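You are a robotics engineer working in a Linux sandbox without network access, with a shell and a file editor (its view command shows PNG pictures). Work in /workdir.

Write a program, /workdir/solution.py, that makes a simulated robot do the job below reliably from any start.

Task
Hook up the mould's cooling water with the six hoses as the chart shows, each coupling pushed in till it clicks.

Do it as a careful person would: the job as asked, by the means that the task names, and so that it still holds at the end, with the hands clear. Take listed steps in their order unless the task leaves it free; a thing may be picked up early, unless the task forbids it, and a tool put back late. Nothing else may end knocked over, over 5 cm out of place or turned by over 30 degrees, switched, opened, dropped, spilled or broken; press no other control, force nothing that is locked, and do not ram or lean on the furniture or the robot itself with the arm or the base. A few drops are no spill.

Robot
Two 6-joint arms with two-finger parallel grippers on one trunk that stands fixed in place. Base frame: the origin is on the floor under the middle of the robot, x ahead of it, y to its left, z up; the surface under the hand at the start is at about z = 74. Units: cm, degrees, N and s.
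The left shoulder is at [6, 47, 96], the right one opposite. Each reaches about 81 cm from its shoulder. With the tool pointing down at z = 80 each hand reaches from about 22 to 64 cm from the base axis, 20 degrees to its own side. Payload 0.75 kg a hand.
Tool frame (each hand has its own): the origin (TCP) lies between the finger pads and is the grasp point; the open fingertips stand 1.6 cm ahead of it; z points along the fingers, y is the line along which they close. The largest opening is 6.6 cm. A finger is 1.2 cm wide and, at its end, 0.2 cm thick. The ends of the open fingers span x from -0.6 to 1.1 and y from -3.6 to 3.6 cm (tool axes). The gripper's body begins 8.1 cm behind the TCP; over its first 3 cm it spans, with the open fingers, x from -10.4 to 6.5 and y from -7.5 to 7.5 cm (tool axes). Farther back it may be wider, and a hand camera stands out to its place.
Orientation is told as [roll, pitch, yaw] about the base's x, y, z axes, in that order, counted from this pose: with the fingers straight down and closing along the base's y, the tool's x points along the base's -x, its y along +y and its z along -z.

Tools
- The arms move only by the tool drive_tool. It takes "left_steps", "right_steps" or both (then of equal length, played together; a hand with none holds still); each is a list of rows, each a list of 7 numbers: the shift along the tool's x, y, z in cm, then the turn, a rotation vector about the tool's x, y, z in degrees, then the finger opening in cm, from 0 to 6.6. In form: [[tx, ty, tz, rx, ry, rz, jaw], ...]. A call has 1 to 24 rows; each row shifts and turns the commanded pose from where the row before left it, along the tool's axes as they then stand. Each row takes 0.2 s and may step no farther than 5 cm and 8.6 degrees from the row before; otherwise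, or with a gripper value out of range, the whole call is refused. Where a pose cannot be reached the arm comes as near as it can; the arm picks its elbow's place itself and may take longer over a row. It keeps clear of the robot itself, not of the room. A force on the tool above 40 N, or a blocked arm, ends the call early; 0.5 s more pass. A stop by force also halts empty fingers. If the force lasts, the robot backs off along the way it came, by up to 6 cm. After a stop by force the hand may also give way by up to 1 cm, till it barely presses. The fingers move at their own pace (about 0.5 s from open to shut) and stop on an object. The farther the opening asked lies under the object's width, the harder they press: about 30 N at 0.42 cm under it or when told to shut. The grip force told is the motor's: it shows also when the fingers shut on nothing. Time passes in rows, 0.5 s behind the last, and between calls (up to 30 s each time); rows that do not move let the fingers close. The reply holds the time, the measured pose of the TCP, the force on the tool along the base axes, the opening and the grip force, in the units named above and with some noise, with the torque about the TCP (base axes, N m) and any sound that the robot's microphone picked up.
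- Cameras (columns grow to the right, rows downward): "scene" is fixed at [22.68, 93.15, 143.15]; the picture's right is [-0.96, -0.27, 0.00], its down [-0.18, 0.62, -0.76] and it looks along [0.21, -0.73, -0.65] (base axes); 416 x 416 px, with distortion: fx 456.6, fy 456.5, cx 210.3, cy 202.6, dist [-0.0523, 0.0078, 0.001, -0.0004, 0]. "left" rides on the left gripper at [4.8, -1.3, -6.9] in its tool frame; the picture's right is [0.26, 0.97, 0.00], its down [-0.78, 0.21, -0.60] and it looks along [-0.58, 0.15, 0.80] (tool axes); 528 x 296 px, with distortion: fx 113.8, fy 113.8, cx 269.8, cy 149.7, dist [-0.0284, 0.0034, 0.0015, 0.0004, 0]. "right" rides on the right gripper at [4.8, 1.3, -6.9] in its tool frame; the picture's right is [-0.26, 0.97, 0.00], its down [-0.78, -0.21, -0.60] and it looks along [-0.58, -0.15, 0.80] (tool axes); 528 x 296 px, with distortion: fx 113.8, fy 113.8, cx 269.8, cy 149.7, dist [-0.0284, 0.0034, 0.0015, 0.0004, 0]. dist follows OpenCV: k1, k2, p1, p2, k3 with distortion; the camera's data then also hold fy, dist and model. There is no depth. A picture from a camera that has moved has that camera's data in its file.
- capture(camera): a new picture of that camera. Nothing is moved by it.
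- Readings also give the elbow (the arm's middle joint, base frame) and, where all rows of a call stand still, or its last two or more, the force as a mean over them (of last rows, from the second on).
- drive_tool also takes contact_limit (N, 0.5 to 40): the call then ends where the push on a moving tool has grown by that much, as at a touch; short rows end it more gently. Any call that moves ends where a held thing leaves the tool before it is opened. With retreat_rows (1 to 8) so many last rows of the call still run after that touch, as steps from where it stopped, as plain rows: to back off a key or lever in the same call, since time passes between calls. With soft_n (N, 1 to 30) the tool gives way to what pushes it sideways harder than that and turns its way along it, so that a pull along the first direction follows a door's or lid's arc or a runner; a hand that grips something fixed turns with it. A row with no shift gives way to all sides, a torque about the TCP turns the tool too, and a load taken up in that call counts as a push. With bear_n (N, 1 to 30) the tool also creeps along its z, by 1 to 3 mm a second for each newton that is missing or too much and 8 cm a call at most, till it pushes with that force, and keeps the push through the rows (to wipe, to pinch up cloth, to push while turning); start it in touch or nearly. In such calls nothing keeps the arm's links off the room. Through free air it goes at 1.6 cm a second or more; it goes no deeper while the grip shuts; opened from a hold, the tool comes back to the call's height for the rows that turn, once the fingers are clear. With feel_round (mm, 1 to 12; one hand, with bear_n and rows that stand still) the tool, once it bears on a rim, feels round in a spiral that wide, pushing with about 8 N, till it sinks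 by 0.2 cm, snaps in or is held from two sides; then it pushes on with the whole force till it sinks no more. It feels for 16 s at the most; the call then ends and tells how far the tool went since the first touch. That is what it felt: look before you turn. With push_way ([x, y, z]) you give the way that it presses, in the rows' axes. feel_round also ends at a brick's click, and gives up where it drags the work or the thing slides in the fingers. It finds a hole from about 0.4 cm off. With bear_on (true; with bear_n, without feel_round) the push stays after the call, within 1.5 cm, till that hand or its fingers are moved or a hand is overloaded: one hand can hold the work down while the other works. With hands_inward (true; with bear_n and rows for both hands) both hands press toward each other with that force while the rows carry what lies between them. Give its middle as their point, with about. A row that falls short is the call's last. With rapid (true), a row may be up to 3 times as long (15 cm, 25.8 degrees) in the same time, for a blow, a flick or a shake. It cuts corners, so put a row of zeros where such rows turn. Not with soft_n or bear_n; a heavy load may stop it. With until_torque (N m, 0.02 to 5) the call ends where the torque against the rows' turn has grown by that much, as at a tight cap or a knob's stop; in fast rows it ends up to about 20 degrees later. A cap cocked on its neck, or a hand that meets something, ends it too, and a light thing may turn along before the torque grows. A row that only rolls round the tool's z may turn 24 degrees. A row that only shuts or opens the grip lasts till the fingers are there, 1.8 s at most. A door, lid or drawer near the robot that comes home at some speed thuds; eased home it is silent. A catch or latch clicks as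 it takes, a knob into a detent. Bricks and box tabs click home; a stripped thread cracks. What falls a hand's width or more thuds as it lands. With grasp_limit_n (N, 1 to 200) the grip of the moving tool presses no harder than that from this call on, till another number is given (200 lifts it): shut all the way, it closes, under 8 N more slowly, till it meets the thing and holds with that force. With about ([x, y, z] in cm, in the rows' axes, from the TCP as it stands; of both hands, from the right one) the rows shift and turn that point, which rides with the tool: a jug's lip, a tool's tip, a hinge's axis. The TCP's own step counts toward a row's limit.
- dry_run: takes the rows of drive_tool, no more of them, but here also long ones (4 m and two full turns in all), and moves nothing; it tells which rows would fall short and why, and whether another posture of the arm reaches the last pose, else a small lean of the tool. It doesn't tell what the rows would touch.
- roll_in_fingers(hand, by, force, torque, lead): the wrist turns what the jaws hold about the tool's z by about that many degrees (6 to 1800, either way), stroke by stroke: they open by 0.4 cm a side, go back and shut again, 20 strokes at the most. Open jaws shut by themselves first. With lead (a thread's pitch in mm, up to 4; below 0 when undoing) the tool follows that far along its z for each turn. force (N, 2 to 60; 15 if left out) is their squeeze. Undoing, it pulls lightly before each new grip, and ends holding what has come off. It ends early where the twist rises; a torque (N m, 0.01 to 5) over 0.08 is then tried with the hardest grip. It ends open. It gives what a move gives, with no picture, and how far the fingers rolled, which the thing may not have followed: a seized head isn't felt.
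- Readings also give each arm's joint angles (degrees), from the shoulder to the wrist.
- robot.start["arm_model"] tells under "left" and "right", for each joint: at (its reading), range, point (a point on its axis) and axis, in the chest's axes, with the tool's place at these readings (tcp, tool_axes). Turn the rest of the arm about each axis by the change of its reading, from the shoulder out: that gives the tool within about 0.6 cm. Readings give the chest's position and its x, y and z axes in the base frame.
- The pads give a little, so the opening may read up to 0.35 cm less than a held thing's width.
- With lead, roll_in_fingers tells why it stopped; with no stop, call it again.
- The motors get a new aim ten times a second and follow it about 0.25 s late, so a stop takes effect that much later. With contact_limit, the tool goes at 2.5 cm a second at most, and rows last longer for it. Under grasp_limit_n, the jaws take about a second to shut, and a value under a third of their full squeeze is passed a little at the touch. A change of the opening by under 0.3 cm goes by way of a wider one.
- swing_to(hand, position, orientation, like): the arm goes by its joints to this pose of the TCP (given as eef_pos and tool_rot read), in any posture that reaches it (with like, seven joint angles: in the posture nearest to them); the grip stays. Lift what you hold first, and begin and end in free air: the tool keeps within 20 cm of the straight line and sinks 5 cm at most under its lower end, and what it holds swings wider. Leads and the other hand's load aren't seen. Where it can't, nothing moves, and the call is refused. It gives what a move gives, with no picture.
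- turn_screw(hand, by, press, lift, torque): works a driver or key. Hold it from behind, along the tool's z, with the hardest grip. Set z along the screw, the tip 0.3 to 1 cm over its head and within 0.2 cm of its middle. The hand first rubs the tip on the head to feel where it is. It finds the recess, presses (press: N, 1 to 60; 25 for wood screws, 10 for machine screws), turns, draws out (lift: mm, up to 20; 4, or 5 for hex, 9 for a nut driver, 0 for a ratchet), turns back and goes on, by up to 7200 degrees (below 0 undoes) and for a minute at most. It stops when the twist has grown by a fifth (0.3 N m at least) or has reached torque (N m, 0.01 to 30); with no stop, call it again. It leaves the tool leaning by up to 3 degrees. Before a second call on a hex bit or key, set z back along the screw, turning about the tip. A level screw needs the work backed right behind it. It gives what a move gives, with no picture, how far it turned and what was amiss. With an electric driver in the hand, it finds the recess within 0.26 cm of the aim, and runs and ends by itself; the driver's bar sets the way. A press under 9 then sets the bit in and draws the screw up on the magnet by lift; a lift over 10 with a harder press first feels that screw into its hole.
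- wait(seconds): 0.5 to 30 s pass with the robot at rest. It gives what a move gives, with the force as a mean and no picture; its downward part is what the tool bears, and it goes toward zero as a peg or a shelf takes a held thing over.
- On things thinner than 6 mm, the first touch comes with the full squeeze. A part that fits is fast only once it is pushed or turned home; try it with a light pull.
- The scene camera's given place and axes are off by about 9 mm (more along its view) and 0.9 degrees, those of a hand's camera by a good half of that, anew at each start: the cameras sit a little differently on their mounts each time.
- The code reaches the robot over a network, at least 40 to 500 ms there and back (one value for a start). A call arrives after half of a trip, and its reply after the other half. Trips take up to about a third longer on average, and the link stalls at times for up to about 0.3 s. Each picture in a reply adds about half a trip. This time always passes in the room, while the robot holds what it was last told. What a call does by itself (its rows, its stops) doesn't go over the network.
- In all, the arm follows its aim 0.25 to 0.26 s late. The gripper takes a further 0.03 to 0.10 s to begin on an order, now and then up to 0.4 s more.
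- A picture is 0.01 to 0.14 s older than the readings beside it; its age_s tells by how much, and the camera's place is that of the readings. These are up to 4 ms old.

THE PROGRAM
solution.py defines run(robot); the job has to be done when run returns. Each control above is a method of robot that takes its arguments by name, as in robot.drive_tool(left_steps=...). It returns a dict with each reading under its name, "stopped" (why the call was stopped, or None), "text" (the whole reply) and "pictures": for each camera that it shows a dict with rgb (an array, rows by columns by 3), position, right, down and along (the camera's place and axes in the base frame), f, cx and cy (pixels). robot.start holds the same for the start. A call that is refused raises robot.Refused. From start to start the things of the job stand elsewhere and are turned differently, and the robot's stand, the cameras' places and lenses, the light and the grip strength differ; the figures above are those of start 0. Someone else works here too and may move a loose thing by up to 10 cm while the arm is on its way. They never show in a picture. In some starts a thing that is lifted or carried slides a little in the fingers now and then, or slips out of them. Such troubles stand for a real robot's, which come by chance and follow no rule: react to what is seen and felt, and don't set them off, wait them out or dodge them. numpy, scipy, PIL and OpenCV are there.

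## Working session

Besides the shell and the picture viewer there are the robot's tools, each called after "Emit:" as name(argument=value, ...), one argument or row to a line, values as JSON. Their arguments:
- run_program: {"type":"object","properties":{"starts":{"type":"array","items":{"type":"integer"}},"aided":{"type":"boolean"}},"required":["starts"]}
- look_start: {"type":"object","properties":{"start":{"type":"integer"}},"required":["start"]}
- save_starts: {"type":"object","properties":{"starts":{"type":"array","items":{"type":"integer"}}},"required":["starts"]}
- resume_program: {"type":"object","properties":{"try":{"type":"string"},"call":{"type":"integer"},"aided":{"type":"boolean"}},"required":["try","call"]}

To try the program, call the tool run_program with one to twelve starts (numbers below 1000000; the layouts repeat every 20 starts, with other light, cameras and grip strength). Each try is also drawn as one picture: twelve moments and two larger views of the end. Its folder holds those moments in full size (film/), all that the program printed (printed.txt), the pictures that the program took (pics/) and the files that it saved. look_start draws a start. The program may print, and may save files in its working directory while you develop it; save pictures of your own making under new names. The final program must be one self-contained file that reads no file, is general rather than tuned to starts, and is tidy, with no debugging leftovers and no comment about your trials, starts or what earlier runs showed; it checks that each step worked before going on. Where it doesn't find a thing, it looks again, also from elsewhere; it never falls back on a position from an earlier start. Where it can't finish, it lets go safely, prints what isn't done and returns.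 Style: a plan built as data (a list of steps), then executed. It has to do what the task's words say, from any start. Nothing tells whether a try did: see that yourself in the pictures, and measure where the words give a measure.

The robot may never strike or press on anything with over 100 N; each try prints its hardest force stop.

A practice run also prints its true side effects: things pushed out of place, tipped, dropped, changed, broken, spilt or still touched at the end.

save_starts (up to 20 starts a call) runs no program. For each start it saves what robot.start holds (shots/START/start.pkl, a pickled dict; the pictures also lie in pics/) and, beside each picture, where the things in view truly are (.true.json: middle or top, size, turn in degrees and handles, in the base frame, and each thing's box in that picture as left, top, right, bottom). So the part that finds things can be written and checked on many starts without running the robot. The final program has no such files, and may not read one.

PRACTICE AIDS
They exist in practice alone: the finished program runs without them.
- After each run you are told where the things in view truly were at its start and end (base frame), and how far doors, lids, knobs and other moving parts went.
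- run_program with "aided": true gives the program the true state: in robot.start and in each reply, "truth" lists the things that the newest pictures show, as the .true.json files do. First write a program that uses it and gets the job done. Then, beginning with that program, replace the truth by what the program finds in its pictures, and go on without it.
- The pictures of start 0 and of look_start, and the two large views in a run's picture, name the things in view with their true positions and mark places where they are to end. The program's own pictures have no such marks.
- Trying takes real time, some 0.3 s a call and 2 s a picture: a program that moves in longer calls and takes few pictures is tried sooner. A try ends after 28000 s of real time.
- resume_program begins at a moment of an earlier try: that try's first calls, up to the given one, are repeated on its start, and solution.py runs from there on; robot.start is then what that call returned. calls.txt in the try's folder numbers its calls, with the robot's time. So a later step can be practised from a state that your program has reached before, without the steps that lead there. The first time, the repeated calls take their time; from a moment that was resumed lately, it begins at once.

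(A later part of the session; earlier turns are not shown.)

Emit:
run_program(
  starts=[45,48,49,53,79,42,54,32,36,21],
  aided=true,
)

```text
start 45: the program ran to its end; ended at 757 s after 446 calls; force stops 0; side effects: none; picture: runs/022_start45/film.png
truly, at the start (base frame, cm): black hose middle [29.3, 29.6, 74.6]; hose coupling middle [37.5, 34.6, 74.9], turned -81.0 degrees; hose coupling middle [38.6, 27.5, 74.9], turned -81.0 degrees; red hose middle [28.3, 17.1, 74.6]; hose coupling middle [38.2, 20.2, 74.9], turned -93.0 degrees; hose coupling middle [37.8, 13.0, 74.9], turned -93.0 degrees; blue hose middle [27.0, -3.8, 74.9]; hose coupling middle [33.3, 6.7, 74.9], turned -47.0 degrees; hose coupling middle [36.8, 3.3, 74.9], turned -38.0 degrees; blue hose middle [31.1, -5.4, 75.3]; hose coupling middle [38.1, -15.2, 75.0], turned -160.0 degrees; hose coupling middle [35.6, -16.3, 74.9], turned -141.0 degrees; red hose middle [23.9, -32.5, 74.6]; hose coupling middle [30.7, -24.7, 74.9], turned -61.0 degrees; hose coupling middle [34.1, -31.0, 74.9], turned -61.0 degrees; black hose middle [35.0, -38.8, 74.6]
truly, at the end (base frame, cm): black hose middle [39.7, 24.5, 77.7]; hose coupling middle [49.0, 27.6, 78.2], turned -96.0 degrees; hose coupling middle [48.0, 19.5, 78.2], turned -97.0 degrees; red hose middle [37.1, 6.5, 77.6]; hose coupling middle [46.9, 10.7, 78.2], turned -96.0 degrees; hose coupling middle [46.4, 1.4, 78.2], turned -91.0 degrees; blue hose middle [35.6, 6.6, 77.1]; hose coupling middle [47.4, 14.8, 78.2], turned -94.0 degrees; hose coupling middle [46.4, -2.8, 78.2], turned -93.0 degrees; blue hose middle [36.3, -15.9, 77.0]; hose coupling middle [46.4, -7.2, 78.2], turned -88.0 degrees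; hose coupling middle [49.0, -22.4, 78.2], turned -86.0 degrees; red hose middle [38.0, -15.7, 77.5]; hose coupling middle [46.4, -11.3, 78.2], turned -90.0 degrees; hose coupling middle [48.6, -18.3, 78.1], turned -84.0 degrees; black hose middle [41.1, -32.0, 77.7]
All six hoses are connected.

start 48: the program ran to its end; ended at 962 s after 539 calls; force stops 0; side effects: none; picture: runs/022_start48/film.png
truly, at the start (base frame, cm): black hose middle [46.5, 33.5, 74.6]; hose coupling middle [53.6, 39.8, 74.9], turned -71.0 degrees; hose coupling middle [56.0, 33.0, 74.9], turned -71.0 degrees; red hose middle [35.4, 21.4, 74.6]; hose coupling middle [45.4, 18.9, 74.9], turned -124.0 degrees; hose coupling middle [41.3, 13.0, 74.9], turned -124.0 degrees; blue hose middle [29.3, 5.2, 74.6]; hose coupling middle [41.7, 6.8, 74.9], turned -99.0 degrees; hose coupling middle [40.5, -0.3, 74.9], turned -99.0 degrees; blue hose middle [34.7, -9.4, 74.6]; hose coupling middle [46.7, -6.0, 74.9], turned -91.0 degrees; hose coupling middle [46.6, -13.2, 74.9], turned -91.0 degrees; red hose middle [35.7, -21.5, 74.6]; hose coupling middle [46.0, -20.9, 74.9], turned -107.0 degrees; hose coupling middle [43.9, -27.8, 74.9], turned -107.0 degrees; black hose middle [45.8, -50.8, 74.6]
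truly, at the end (base frame, cm): black hose middle [46.0, 22.1, 77.7]; hose coupling middle [54.7, 26.3, 78.2], turned -89.0 degrees; hose coupling middle [54.9, 18.1, 78.2], turned -90.0 degrees; red hose middle [46.1, 4.7, 77.8]; hose coupling middle [55.0, 9.3, 78.2], turned -89.0 degrees; hose coupling middle [56.4, 1.3, 78.2], turned -89.0 degrees; blue hose middle [44.2, 4.8, 76.9]; hose coupling middle [54.9, 13.4, 78.2], turned -87.0 degrees; hose coupling middle [56.4, -2.8, 78.2], turned -92.0 degrees; blue hose middle [43.5, -13.2, 77.3]; hose coupling middle [56.4, -7.1, 78.2], turned -90.0 degrees; hose coupling middle [53.6, -21.4, 78.2], turned -94.0 degrees; red hose middle [45.5, -13.2, 77.5]; hose coupling middle [56.3, -11.2, 78.2], turned -92.0 degrees; hose coupling middle [53.8, -17.3, 78.2], turned -91.0 degrees; black hose middle [44.5, -29.9, 77.7]
All six hoses are connected.

start 49: the program ran to its end; ended at 723 s after 452 calls; force stops 0; side effects: none; picture: runs/022_start49/film.png
truly, at the start (base frame, cm): black hose middle [36.8, 38.9, 74.6]; hose coupling middle [46.1, 41.2, 74.9], turned -98.0 degrees; hose coupling middle [45.1, 34.0, 74.9], turned -98.0 degrees; red hose middle [38.4, 26.6, 74.6]; hose coupling middle [48.6, 27.8, 74.9], turned -104.0 degrees; hose coupling middle [46.9, 20.8, 74.9], turned -104.0 degrees; blue hose middle [37.3, 15.6, 74.6]; hose coupling middle [49.6, 13.6, 74.9], turned -116.0 degrees; hose coupling middle [46.4, 7.1, 74.9], turned -116.0 degrees; blue hose middle [34.3, -6.0, 74.6]; hose coupling middle [45.9, -1.2, 74.9], turned -84.0 degrees; hose coupling middle [46.6, -8.4, 74.9], turned -84.0 degrees; red hose middle [34.0, -18.5, 74.6]; hose coupling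 middle [43.7, -14.8, 74.9], turned -90.0 degrees; hose coupling middle [43.7, -22.0, 74.9], turned -90.0 degrees; black hose middle [31.4, -32.7, 74.6]
truly, at the end (base frame, cm): black hose middle [46.1, 29.1, 77.7]; hose coupling middle [54.5, 34.1, 78.2], turned -84.0 degrees; hose coupling middle [55.3, 25.9, 78.2], turned -85.0 degrees; red hose middle [46.8, 13.6, 76.9]; hose coupling middle [56.2, 17.2, 78.1], turned -86.0 degrees; hose coupling middle [56.4, 11.2, 78.2], turned -88.0 degrees; blue hose middle [43.4, 10.4, 77.2]; hose coupling middle [53.5, 18.1, 75.1], turned -71.0 degrees; hose coupling middle [56.4, 7.1, 78.2], turned -91.0 degrees; blue hose middle [43.4, -5.4, 77.2]; hose coupling middle [56.4, 2.8, 78.2], turned -87.0 degrees; hose coupling middle [53.0, -14.4, 78.2], turned -86.0 degrees; red hose middle [45.1, -5.2, 77.5]; hose coupling middle [56.4, -1.3, 78.2], turned -89.0 degrees; hose coupling middle [52.5, -10.3, 78.2], turned -85.0 degrees; black hose middle [45.5, -24.3, 77.6]
Not connected: IN 1

start 53: the program ran to its end; ended at 1034 s after 621 calls; force stops 0; side effects: none; picture: runs/022_start53/film.png
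truly, at the start (base frame, cm): black hose middle [45.1, 42.0, 74.6]; hose coupling middle [51.9, 48.7, 74.9], turned -68.0 degrees; hose coupling middle [54.7, 42.0, 74.9], turned -68.0 degrees; red hose middle [30.4, 23.6, 74.6]; hose coupling middle [40.1, 27.3, 74.9], turned -90.0 degrees; hose coupling middle [40.1, 20.1, 74.9], turned -89.0 degrees; blue hose middle [26.4, 5.9, 74.6]; hose coupling middle [38.5, 8.9, 74.9], turned -93.0 degrees; hose coupling middle [38.2, 1.7, 74.9], turned -93.0 degrees; blue hose middle [25.9, -9.0, 74.6]; hose coupling middle [36.9, -3.2, 74.9], turned -79.0 degrees; hose coupling middle [38.3, -10.2, 74.9], turned -79.0 degrees; red hose middle [29.0, -22.8, 74.6]; hose coupling middle [38.6, -19.1, 74.9], turned -89.0 degrees; hose coupling middle [38.8, -26.1, 74.9], turned -88.0 degrees; black hose middle [33.3, -36.2, 74.6]
truly, at the end (base frame, cm): black hose middle [42.7, 24.1, 77.8]; hose coupling middle [50.0, 30.6, 78.2], turned -73.0 degrees; hose coupling middle [52.4, 22.8, 78.2], turned -74.0 degrees; red hose middle [43.9, 10.4, 76.5]; hose coupling middle [54.9, 14.4, 78.1], turned -77.0 degrees; hose coupling middle [51.4, 6.3, 78.1], turned -89.0 degrees; blue hose middle [37.8, 4.6, 76.9]; hose coupling middle [46.9, 13.3, 75.1], turned -67.0 degrees; hose coupling middle [51.4, 2.1, 78.2], turned -90.0 degrees; blue hose middle [40.6, 12.7, 75.9]; hose coupling middle [53.7, 18.4, 78.2], turned -74.0 degrees; hose coupling middle [50.1, 3.6, 74.9], turned -113.0 degrees; red hose middle [43.8, -8.9, 77.1]; hose coupling middle [51.4, -6.2, 78.2], turned -92.0 degrees; black hose middle [41.8, -20.2, 77.7]; hose coupling middle [51.5, -20.0, 78.2], turned -113.0 degrees
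Not connected: SUPPLY 2, IN 2

start 79: the program ran to its end; ended at 1244 s after 692 calls; force stops 1, the hardest at 40 N; side effects: none; picture: runs/022_start79/film.png
truly, at the start (base frame, cm): black hose middle [42.8, 31.9, 74.6]; hose coupling middle [52.3, 33.3, 74.9], turned -104.0 degrees; hose coupling middle [50.6, 26.3, 74.9], turned -104.0 degrees; red hose middle [30.9, 2.5, 74.6]; hose coupling middle [40.6, 6.1, 74.9], turned -90.0 degrees; hose coupling middle [40.6, -1.1, 74.9], turned -90.0 degrees; blue hose middle [34.5, -10.6, 74.6]; hose coupling middle [46.6, -7.6, 74.9], turned -93.0 degrees; hose coupling middle [46.3, -14.8, 74.9], turned -93.0 degrees; blue hose middle [33.2, -19.7, 77.1]; hose coupling middle [44.7, -18.5, 75.0], turned 111.0 degrees; hose coupling middle [44.9, -20.3, 75.4], turned 18.0 degrees; red hose middle [24.5, -25.5, 74.6]; hose coupling middle [34.1, -21.6, 74.9], turned -89.0 degrees; hose coupling middle [34.3, -29.1, 74.9], turned -90.0 degrees; black hose middle [32.5, -47.7, 74.6]
truly, at the end (base frame, cm): black hose middle [40.8, 9.0, 77.7]; hose coupling middle [48.7, 14.7, 78.1], turned -80.0 degrees; hose coupling middle [50.2, 6.7, 78.3], turned -80.0 degrees; red hose middle [42.1, -6.0, 76.9]; hose coupling middle [51.8, -1.9, 78.1], turned -82.0 degrees; hose coupling middle [51.4, -8.7, 78.2], turned -89.0 degrees; blue hose middle [38.3, -9.6, 77.2]; hose coupling middle [48.5, -2.0, 75.1], turned -73.0 degrees; hose coupling middle [51.4, -12.9, 78.2], turned -90.0 degrees; blue hose middle [38.4, -19.9, 77.9]; hose coupling middle [48.8, -25.3, 75.1], turned 84.0 degrees; hose coupling middle [51.4, -17.1, 78.2], turned 90.0 degrees; red hose middle [44.4,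 -23.9, 76.9]; hose coupling middle [51.2, -21.2, 78.2], turned -93.0 degrees; hose coupling middle [56.1, -26.8, 78.1], turned -109.0 degrees; black hose middle [42.7, -34.5, 77.6]
Not connected: IN 1, IN 2

start 42: the program ran to its end; ended at 1032 s after 574 calls; force stops 0; side effects: none; picture: runs/022_start42/film.png
truly, at the start (base frame, cm): black hose middle [35.3, 23.3, 74.6]; hose coupling middle [44.8, 24.1, 74.9], turned -108.0 degrees; hose coupling middle [42.6, 17.2, 74.9], turned -108.0 degrees; red hose middle [34.9, 3.0, 74.6]; hose coupling middle [41.7, 10.6, 74.9], turned -62.0 degrees; hose coupling middle [45.1, 4.3, 74.9], turned -62.0 degrees; blue hose middle [31.9, -10.8, 74.6]; hose coupling middle [43.3, -5.7, 74.9], turned -83.0 degrees; hose coupling middle [44.2, -12.9, 74.9], turned -83.0 degrees; blue hose middle [42.2, -16.1, 76.4]; hose coupling middle [53.7, -19.9, 74.9], turned -125.0 degrees; hose coupling middle [49.6, -25.7, 74.9], turned -125.0 degrees; red hose middle [30.3, -27.7, 74.6]; hose coupling middle [38.6, -21.7, 74.9], turned -75.0 degrees; hose coupling middle [40.5, -28.7, 74.9], turned -75.0 degrees; black hose middle [41.4, -39.0, 74.6]
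truly, at the end (base frame, cm): black hose middle [47.9, 8.3, 77.7]; hose coupling middle [55.0, 15.0, 78.1], turned -71.0 degrees; hose coupling middle [57.6, 7.3, 78.2], turned -72.0 degrees; red hose middle [48.7, -4.8, 77.0]; hose coupling middle [59.9, -1.0, 78.1], turned -75.0 degrees; hose coupling middle [56.3, -8.8, 78.2], turned -88.0 degrees; blue hose middle [43.0, -8.6, 76.0]; hose coupling middle [51.4, 2.6, 74.9], turned -55.0 degrees; hose coupling middle [56.4, -12.8, 78.2], turned -92.0 degrees; blue hose middle [43.3, -20.8, 78.2]; hose coupling middle [56.4, -17.1, 78.2], turned -90.0 degrees; hose coupling middle [52.8, -29.2, 75.0], turned -113.0 degrees; red hose middle [48.2, -25.5, 77.0]; hose coupling middle [56.4, -21.3, 78.2], turned -89.0 degrees; hose coupling middle [58.9, -29.4, 78.1], turned -101.0 degrees; black hose middle [47.4, -39.8, 77.7]
Not connected: IN 1, IN 2

start 54: the program ran to its end; ended at 783 s after 458 calls; force stops 0; side effects: none; picture: runs/022_start54/film.png
truly, at the start (base frame, cm): black hose middle [47.7, 36.3, 74.6]; hose coupling middle [55.8, 41.4, 74.9], turned -80.0 degrees; hose coupling middle [57.1, 34.3, 74.9], turned -80.0 degrees; red hose middle [36.1, 15.9, 74.6]; hose coupling middle [45.1, 20.8, 74.9], turned -82.0 degrees; hose coupling middle [46.1, 13.7, 74.9], turned -82.0 degrees; blue hose middle [52.0, -2.1, 79.3]; hose coupling middle [52.7, 10.6, 75.2], turned -12.0 degrees; hose coupling middle [61.2, 6.5, 82.6], turned -32.0 degrees; blue hose middle [38.1, 4.8, 74.6]; hose coupling middle [50.5, 4.5, 74.9], turned -109.0 degrees; hose coupling middle [48.3, -2.7, 74.9], turned -110.0 degrees; red hose middle [33.0, -23.6, 74.6]; hose coupling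 middle [43.2, -25.1, 74.9], turned -119.0 degrees; hose coupling middle [39.7, -31.4, 74.9], turned -119.0 degrees; black hose middle [38.1, -42.0, 74.6]
truly, at the end (base frame, cm): black hose middle [43.8, 22.3, 77.6]; hose coupling middle [52.3, 27.1, 78.2], turned -85.0 degrees; hose coupling middle [52.9, 18.9, 78.2], turned -85.0 degrees; red hose middle [45.5, 4.5, 77.5]; hose coupling middle [53.7, 10.1, 78.2], turned -84.0 degrees; hose coupling middle [56.4, 1.3, 78.2], turned -89.0 degrees; blue hose middle [43.3, -13.6, 77.0]; hose coupling middle [56.4, -7.2, 78.1], turned -88.0 degrees; hose coupling middle [53.0, -23.1, 78.1], turned -100.0 degrees; blue hose middle [43.5, 4.5, 77.0]; hose coupling middle [53.3, 14.2, 78.2], turned -83.0 degrees; hose coupling middle [56.4, -2.8, 78.2], turned -92.0 degrees; red hose middle [45.5, -13.8, 77.4]; hose coupling middle [56.4, -11.3, 78.1], turned -91.0 degrees; hose coupling middle [53.6, -19.1, 78.2], turned -98.0 degrees; black hose middle [43.0, -30.6, 77.6]
All six hoses are connected.

start 32: the program ran to its end; ended at 749 s after 422 calls; force stops 0; side effects: none; picture: runs/022_start32/film.png
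truly, at the start (base frame, cm): black hose middle [46.3, 37.6, 74.6]; hose coupling middle [55.9, 37.4, 74.9], turned -113.0 degrees; hose coupling middle [53.1, 30.8, 74.9], turned -113.0 degrees; red hose middle [37.2, 8.8, 74.6]; hose coupling middle [45.2, 15.3, 74.9], turned -71.0 degrees; hose coupling middle [47.3, 8.9, 74.9], turned -69.0 degrees; blue hose middle [31.8, -0.2, 74.6]; hose coupling middle [43.7, -1.6, 74.9], turned -112.0 degrees; hose coupling middle [42.9, -4.7, 74.9], turned -96.0 degrees; blue hose middle [39.7, -19.8, 74.6]; hose coupling middle [51.4, -15.6, 74.9], turned -87.0 degrees; hose coupling middle [51.8, -22.8, 74.9], turned -87.0 degrees; red hose middle [38.0, -29.4, 74.6]; hose coupling middle [48.3, -29.0, 74.9], turned -108.0 degrees; hose coupling middle [46.0, -35.8, 74.9], turned -108.0 degrees; black hose middle [40.7, -47.6, 74.6]
truly, at the end (base frame, cm): black hose middle [44.5, 16.7, 77.7]; hose coupling middle [53.3, 21.1, 78.1], turned -88.0 degrees; hose coupling middle [53.5, 12.9, 78.2], turned -89.0 degrees; red hose middle [45.5, -0.8, 77.6]; hose coupling middle [53.7, 4.1, 78.2], turned -88.0 degrees; hose coupling middle [56.4, -3.7, 78.2], turned -89.0 degrees; blue hose middle [43.5, -0.8, 77.1]; hose coupling middle [53.6, 8.2, 78.2], turned -86.0 degrees; hose coupling middle [56.4, -7.8, 78.2], turned -91.0 degrees; blue hose middle [44.9, -20.8, 77.0]; hose coupling middle [56.4, -12.2, 78.2], turned -88.0 degrees; hose coupling middle [56.1, -29.9, 78.2], turned -94.0 degrees; red hose middle [46.7, -20.9, 77.5]; hose coupling middle [56.4, -16.3, 78.2], turned -89.0 degrees; hose coupling middle [56.3, -25.8, 78.2], turned -92.0 degrees; black hose middle [47.1, -38.5, 77.7]
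All six hoses are connected.

start 36: the program ran to its end; ended at 899 s after 585 calls; force stops 0; side effects: none; picture: runs/022_start36/film.png
truly, at the start (base frame, cm): black hose middle [52.6, 35.6, 74.6]; hose coupling middle [62.1, 34.2, 74.9], turned -120.0 degrees; hose coupling middle [58.4, 28.0, 74.9], turned -120.0 degrees; red hose middle [33.1, 4.8, 74.6]; hose coupling middle [42.2, 9.0, 74.9], turned -85.0 degrees; hose coupling middle [42.9, 3.8, 74.9], turned -75.0 degrees; blue hose middle [32.3, -15.1, 75.2]; hose coupling middle [43.5, -12.3, 75.2], turned 117.0 degrees; hose coupling middle [43.7, -15.2, 75.0], turned 77.0 degrees; blue hose middle [41.6, -20.8, 74.6]; hose coupling middle [53.7, -17.6, 74.9], turned -92.0 degrees; hose coupling middle [53.4, -24.8, 74.9], turned -92.0 degrees; red hose middle [31.7, -30.5, 74.6]; hose coupling middle [41.8, -28.6, 74.9], turned -100.0 degrees; hose coupling middle [40.6, -35.7, 74.9], turned -100.0 degrees; black hose middle [35.7, -51.5, 74.6]
truly, at the end (base frame, cm): black hose middle [44.7, 11.8, 77.8]; hose coupling middle [52.8, 17.2, 78.2], turned -81.0 degrees; hose coupling middle [54.1, 9.2, 78.3], turned -81.0 degrees; red hose middle [46.4, -5.0, 77.6]; hose coupling middle [55.5, 0.5, 78.2], turned -81.0 degrees; hose coupling middle [56.4, -8.7, 78.2], turned -90.0 degrees; blue hose middle [44.1, -5.1, 77.8]; hose coupling middle [56.3, -12.8, 78.2], turned 87.0 degrees; hose coupling middle [54.8, 4.5, 78.1], turned 102.0 degrees; blue hose middle [42.7, -19.3, 77.1]; hose coupling middle [56.4, -17.1, 78.2], turned -90.0 degrees; hose coupling middle [51.7, -27.7, 75.1], turned -110.0 degrees; red hose middle [48.9, -25.0, 76.8]; hose coupling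 middle [56.4, -21.2, 78.2], turned -92.0 degrees; hose coupling middle [59.8, -29.7, 78.1], turned -113.0 degrees; black hose middle [46.2, -37.2, 77.7]
Not connected: IN 2

start 21: the program ran to its end; ended at 921 s after 499 calls; force stops 0; side effects: none; picture: runs/022_start21/film.png
truly, at the start (base frame, cm): black hose middle [44.6, 43.2, 74.6]; hose coupling middle [50.5, 50.7, 74.9], turned -60.0 degrees; hose coupling middle [54.1, 44.5, 74.9], turned -60.0 degrees; red hose middle [31.5, 18.7, 74.6]; hose coupling middle [40.1, 24.4, 74.9], turned -77.0 degrees; hose coupling middle [41.7, 17.3, 74.9], turned -77.0 degrees; blue hose middle [33.2, 2.7, 74.6]; hose coupling middle [42.6, 11.0, 74.9], turned -65.0 degrees; hose coupling middle [45.6, 4.5, 74.9], turned -65.0 degrees; blue hose middle [31.6, -2.0, 75.3]; hose coupling middle [42.8, -0.1, 75.0], turned 112.0 degrees; hose coupling middle [43.2, -3.0, 75.1], turned 72.0 degrees; red hose middle [38.7, -18.3, 74.6]; hose coupling middle [49.1, -18.7, 74.9], turned -114.0 degrees; hose coupling middle [46.0, -25.7, 74.9], turned -115.0 degrees; black hose middle [35.8, -37.7, 74.6]
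truly, at the end (base frame, cm): black hose middle [40.5, 28.4, 77.7]; hose coupling middle [49.5, 32.3, 78.2], turned -91.0 degrees; hose coupling middle [49.3, 24.2, 78.2], turned -92.0 degrees; red hose middle [40.7, 10.2, 77.5]; hose coupling middle [49.1, 15.3, 78.2], turned -90.0 degrees; hose coupling middle [51.4, 6.3, 78.2], turned -91.0 degrees; blue hose middle [38.9, 10.2, 77.0]; hose coupling middle [49.1, 19.4, 78.2], turned -88.0 degrees; hose coupling middle [51.4, 2.2, 78.2], turned -92.0 degrees; blue hose middle [41.3, -12.2, 77.7]; hose coupling middle [53.7, -19.2, 78.2], turned 102.0 degrees; hose coupling middle [51.4, -2.2, 78.2], turned 93.0 degrees; red hose middle [42.5, -12.1, 77.6]; hose coupling middle [51.4, -6.4, 78.2], turned -87.0 degrees; hose coupling middle [52.6, -15.2, 78.2], turned -77.0 degrees; black hose middle [47.6, -30.1, 77.7]
All six hoses are connected.
```

```bash
cd /workdir; wc -l src/*.py; cd dev; python3 sum.py 022_49 022_53 022_79 022_42 022_36 022_48
```

```text
   93 src/a_base.py
  153 src/b_view.py
  149 src/c_ports.py
  238 src/d_coupling.py
  203 src/e_arm.py
  885 src/f_job.py
   48 src/z_dev.py
 1769 total
## 022_49
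63 c25 p10 L1 >P l k0.0 p15
93 c40 p14 L2 >4 l k0.1 p15 t8 h16 h16 P25@1.4!
132 c68 p19 L1 >3 l k0.0 p15 h17 h17 P25@1.3!
175 c99 p25 L2 >5 l k3.5 p20 t9 h22 h22 P23@1.3!
219 c129 p31 L2 >2 l k21.6 p20 r-36 s0.10 FAIL
232 c136 p34 L2 >2 l k23.6 p35 r-6 s-7.00 NO-near(p36) FAIL
248 c145 p38 L2 >2 l k26.1 p35 s-7.00 NO-near(p40) FAIL
264 c154 p42 L2 >2 l k23.8 p35 r-6 s-7.00 NO-near(p44) FAIL
283 c162 p45 L1 >P r k0.0 p15
310 c177 p49 L2 >9 r k0.0 p15 t12 h16 h16 P23@1.2!
351 c205 p54 L1 >6 r k1.0 p30 h30 h30 P14@-0.1 h30 h30 P23@1.4!
406 c245 p61 L2 >8 r k0.1 p20 t5 h19 h19 P23@1.2!
445 c271 p66 L1 >7 r k0.9 p30 h33 h33 P26@1.1!
484 c300 p71 L2 >10 r k0.0 p15 t8 h16 h15 P23@1.4!
520 c326 p76 L1 >11 r k2.4 p20 h24 h25 P19@1.0!
559 c353 p81 L2 >1 l k0.0 p15 t8 h15 h15 P23@1.4!
598 c381 p86 L1 >0 l k1.3 p10 h14 h14 P23@1.4! EMPTY 2 EMPTY 2
658 c419 p95 L2 >2 l NO-hover(p96) FAIL
670 c426 p98 L2 >2 l NO-hover(p99) FAIL
680 c433 p101 L2 >2 l NO-hover(p102) FAIL
692 c440 p104 L2 >2 l NO-hover(p105) FAIL EMPTY 2 EMPTY 2 L 0
## 022_53
71 c27 p11 L1 >P l k0.0 p15
102 c43 p15 L2 >4 l k0.1 p15 down[-0.34, 0.19, -0.15] t8 h16 h16 P23@1.1!
140 c69 p20 L1 >3 l k0.1 p15 h16 h16 P25@1.2!
181 c98 p26 L2 >5 l k0.4 p20 t11 h20 h20 P23@1.3!
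232 c132 p34 L4 >2 l k0.3 p15 r-6 h17 h16 P23@1.2!
276 c160 p39 L2 >7 r k0.1 p15 t8 h17 h16 P25@1.4!
319 c189 p44 L1 >8 r k2.0 p15 r-6 s0.10 h18 h18 P23@1.5!
600 c358 p113 L38 >10 r k0.8 p15 t8 h15 h14 P23@1.4!
643 c386 p118 L1 >11 r k1.8 p20 h17 h17 P23@1.4!
687 c416 p124 L2 >1 l k0.8 p10 t8 h8 h8 P23@1.3!
727 c443 p129 L1 >0 l k0.0 p15 h15 h15 P26@1.5! EMPTY 6 EMPTY 9 EMPTY 6 EMPTY 9 EMPTY 6 EMPTY 9 EMPTY 6 EMPTY 9 L 36
## 022_79
73 c30 p13 L1 >P r k1.1 p5
115 c52 p21 L1 >P r k2.0 p10
150 c70 p26 L2 >7 r k0.0 p15 t9 h17 h18 P23@1.2!
191 c97 p31 L1 >8 r k2.2 p30 s0.10 h32 E4.58 h33 P19@0.4 h32 E4.34 h32 P27@0.8 RG0.8 P27@1.4 RG0.97 P27@1.1 PULL -1.51 [ 6.3 -3.2 -6.9] w0.81 TIP [ 56.97 -27.64  77.04] FAIL Xc177<['heard: thud']>
313 c179 p40 L1 >8 r k2.2 p30 s0.10 h29,?0.06 E3.02 h26,?0.00 Xc194<stopped in row 6 (right hand): for> FAIL
354 c198 p45 L1 >8 r k6.0 p15 s-2.65 w1.11 FAIL
381 c212 p49 L1 >8 r k2.8 p30 r12 s0.10 h31 E3.93 h31 P23@1.2! RESYNC [  30.05  -22.34   -6.02 -154.66   59.5   140.78]
432 c244 p56 L1 >P l k2.7 p15 r-20 down[-0.1, -0.32, 0.56]
472 c263 p61 L2 >T r k1.6 p15
499 c277 p64 L1 >6 r k0.0 p15 t ASTRAY FAIL
532 c293 p68 L1 >6 r k0.0 p15 t ASTRAY FAIL
565 c309 p72 L1 >6 r k0.9 p15 t ASTRAY FAIL
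598 c325 p76 L1 >6 r k0.0 p15 h13 h14 P23@1.2!
656 c364 p87 L8 >4 r k0.0 p15 t9 h16 h16 P23@1.3!
696 c391 p92 L1 >3 r k1.3 p30 r12 h28 h27 P23@1.4!
744 c421 p98 L2 >T l k0.0 p15
768 c434 p101 L1 >5 r k0.3 p15 r6 t8 h16 h16 P23@1.3!
828 c467 p107 L2 >2 r NO-hover(p108) FAIL
852 c476 p110 L2 >2 r NO-hover(p111) FAIL
876 c485 p113 L2 >2 r NO-hover(p114) FAIL
926 c508 p122 L8 >1 l k0.6 p15 t8 h14 h14 P27@1.2 RG1.11 P19@1.1!
985 c550 p128 L1 >0 l k0.0 p15 h15 h15 P26@1.3!
1027 c579 p133 L2 >10 r k0.0 p15 t8 h15 h17 P23@1.1!
1067 c605 p138 L1 >11 r k2.4 p20 h22 h24 P23@1.1! EMPTY 9 EMPTY 2 EMPTY 9 EMPTY 2 EMPTY 9
1142 c654 p153 L8 >2 r NO-hover(p154) FAIL
1166 c663 p156 L2 >2 r NO-hover(p157) FAIL
1190 c672 p159 L2 >2 r NO-hover(p160) FAIL
1214 c681 p162 L2 >2 r NO-hover(p163) FAIL EMPTY 9 EMPTY 2 EMPTY 9 EMPTY 2 EMPTY 9 L 0
## 022_42
71 c28 p12 L1 >P l k2.1 p20 r-20
112 c45 p16 L2 >4 r k0.9 p30 r6 t8 h29 h30?0.60 P25@1.6!
156 c72 p21 L1 >3 l k3.7 p25 r-28 h25 E2.53 h25 P23@1.5!
220 c105 p27 L2 >T l k1.2 p10
246 c118 p30 L1 >5 r k2.7 p25 r20 t9 h18 h17 P25@1.4!
298 c148 p35 L1 >2 l k9.7 p25 r-36 down[-0.24, -0.39, 0.72] w0.00 FAIL
329 c163 p39 L2 >2 l k10.1 p25 r-28 down[-0.21, -0.29, 0.69] w0.85 FAIL
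358 c179 p44 L2 >2 r k9.4 p25 s-7.00 down[0.32, 0.19, 1.13] w0.00 FAIL
383 c191 p47 L1 >2 r k10.1 p15 s-7.00 down[0.2, 0.04, 0.55] w0.77 FAIL
410 c205 p51 L2 >7 r k0.0 p15 t8/8 h17 h17 P23@1.4!
450 c231 p56 L1 >8 r k0.0 p15 h18 h18 P23@1.3!
500 c263 p64 L1 >P r k0.0 p15
532 c281 p70 L2 >6 r k8.3 p20 r6 s-1.20 t15 h-18,?0.25 E25.83 FAIL
566 c297 p74 L1 >6 r k0.9 p15 t12 h11 h11 P23@1.4!
619 c331 p82 L4 >9 r k8.5 p15 s-7.00 NO-near(p84) FAIL
641 c344 p88 L4 >9 r k8.8 p15 s-7.00 NO-near(p90) FAIL
664 c357 p94 L4 >9 r k9.5 p15 s-7.00 NO-near(p96) FAIL
696 c376 p103 L8 >10 r k0.0 p15 t8 h16 h16 P23@1.4!
737 c402 p108 L1 >11 r k2.4 p20 down[0.0, 0.16, 0.39] h23 h23 P23@1.4!
782 c430 p113 L2 >1 l k0.4 p20 t7 h20 h20 P23@1.5!
826 c458 p118 L1 >0 l k0.7 p15 r-6 h16 h16 P23@1.4! EMPTY 9 EMPTY 2 EMPTY 9 EMPTY 2
885 c493 p126 L1 >2 r k3.9 p35 s-1.20 down[0.27, 0.21, 0.85] w0.00 FAIL
904 c504 p129 L1 >2 r k4.5 p35 s-1.20 down[0.23, 0.16, 0.69] h23 E21.27 FAIL
930 c518 p133 L1 >2 r k3.0 p35 r6 s-1.20 down[0.16, 0.16, 0.73] w0.00 FAIL
949 c529 p136 L1 >2 r k3.7 p35 r6 s-1.20 down[0.12, 0.16, 0.37] h26?0.60 E7.56 FAIL
986 c550 p143 L4 >9 r k8.5 p15 s-7.00 NO-near(p145) FAIL EMPTY 9 EMPTY 2 EMPTY 9 EMPTY 2 L 6
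## 022_36
60 c24 p10 L1 >P l k0.1 p20
96 c40 p14 L2 >T r k1.0 p15
119 c53 p17 L1 >5 r k0.9 p20 t11 h18 h18 P25@2.1 RG1.11 P7@1.1!
171 c91 p23 L1 >2 r k2.0 p35 h27,?0.67 h27 P25@2.5 RG1.11 P25@1.7!
233 c136 p30 L2 >T l k0.0 p15
256 c149 p33 L1 >4 r k3.3 p25 r28 t2 h24 h24 P23@2.3 Xc172<stopped in row 1 (right hand): hel> RG1.64 P23@2.3 RG1.67 P25@2.2 PULL -2.04 [10.2  9.1 -4.1] w1.65 TIP [57.1  -8.   77.75] y0 FAIL
336 c204 p40 L1 >T r k0.5 p15
358 c216 p43 L1 >4 r k0.2 p20 t4 h21 h21 P23@1.6!
397 c244 p48 L1 >3 r k3.8 p35 r12 s-1.20 h20?0.53,?0.49 h22 P23@2.3 Xc267<stopped in row 1 (right hand): hel> RG1.09 P23@1.6!
456 c288 p56 L1 >P r k0.0 p15
486 c305 p61 L2 >7 r k0.0 p15 t9 h17 h17 P25@1.9 Xc329<stopped in row 2 (right hand): hel> RG1.11 P23@1.3!
541 c346 p67 L1 >8 r k0.1 p15 h17 h18 P23@1.3!
583 c376 p73 L2 >6 r k0.0 p15 t10 h15 h15 P23@1.7!
644 c418 p84 L8 >10 r k0.0 p15 t8 h16 h17 P25@1.8!
685 c447 p89 L1 >11 r k3.1 p20 h25 h25 P23@1.4!
728 c477 p95 L2 >T l k0.7 p15
752 c490 p98 L1 >1 l k0.9 p15 t8 h15 h15 P26@1.9 RG1.45 P19@1.3!
803 c529 p104 L1 >0 l k0.0 p15 h14 h14 P26@1.8! EMPTY 9 EMPTY 9 EMPTY 9 EMPTY 9 L 6
## 022_48
68 c24 p10 L1 >P r k0.0 p15
100 c39 p14 L2 >8 r k1.9 p15 s0.10 t9 h18 h18 P26@1.3!
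147 c68 p19 L1 >7 r k0.4 p25 h27 h26 P25@1.5!
193 c97 p25 L2 >9 r k0.0 p15 t12 h17 h17 P23@1.3!
241 c126 p31 L2 >6 r k3.6 p25 r-28 h22 h22 P23@2.3 Xc149<stopped in row 1 (right hand): hel> RG1.11 P19@1.3!
334 c178 p42 L1 >P r k2.1 p20 r20
376 c196 p46 L1 >P l k0.0 p15
411 c213 p51 L2 >5 r k0.7 p25 t12 h24 h23 P23@1.3!
463 c241 p56 L1 >2 l k0.3 p15 r-6 h16 h16 P23@1.2!
512 c272 p62 L2 >4 l k0.8 p25 t ASTRAY FAIL
546 c288 p66 L1 >4 l k0.8 p25 t ASTRAY FAIL
582 c305 p70 L1 >4 l k0.8 p25 t ASTRAY FAIL
615 c321 p74 L1 >4 l k0.8 p25 h25 h26 P25@1.9 RG1.09 P23@1.5!
678 c362 p80 L1 >3 l k2.2 p30 r-6 h30 h30 P23@1.6 Xc385<stopped in row 1 (left hand): held> P25@2.8 RG1.1 P19@1.2!
742 c404 p87 L2 >1 l k0.3 p15 r-6 t8 h15 h15 P26@1.7!
788 c432 p92 L1 >0 l k1.0 p10 h8 h9 P26@2.0
838 c463 p98 L2 >10 r k0.0 p15 t8 h8 h8 P25@1.9 RG1.49 P19@1.3!
902 c505 p104 L1 >11 r k1.4 p20 h21?0.61 h20?0.60 P26@2.0! L 0
```

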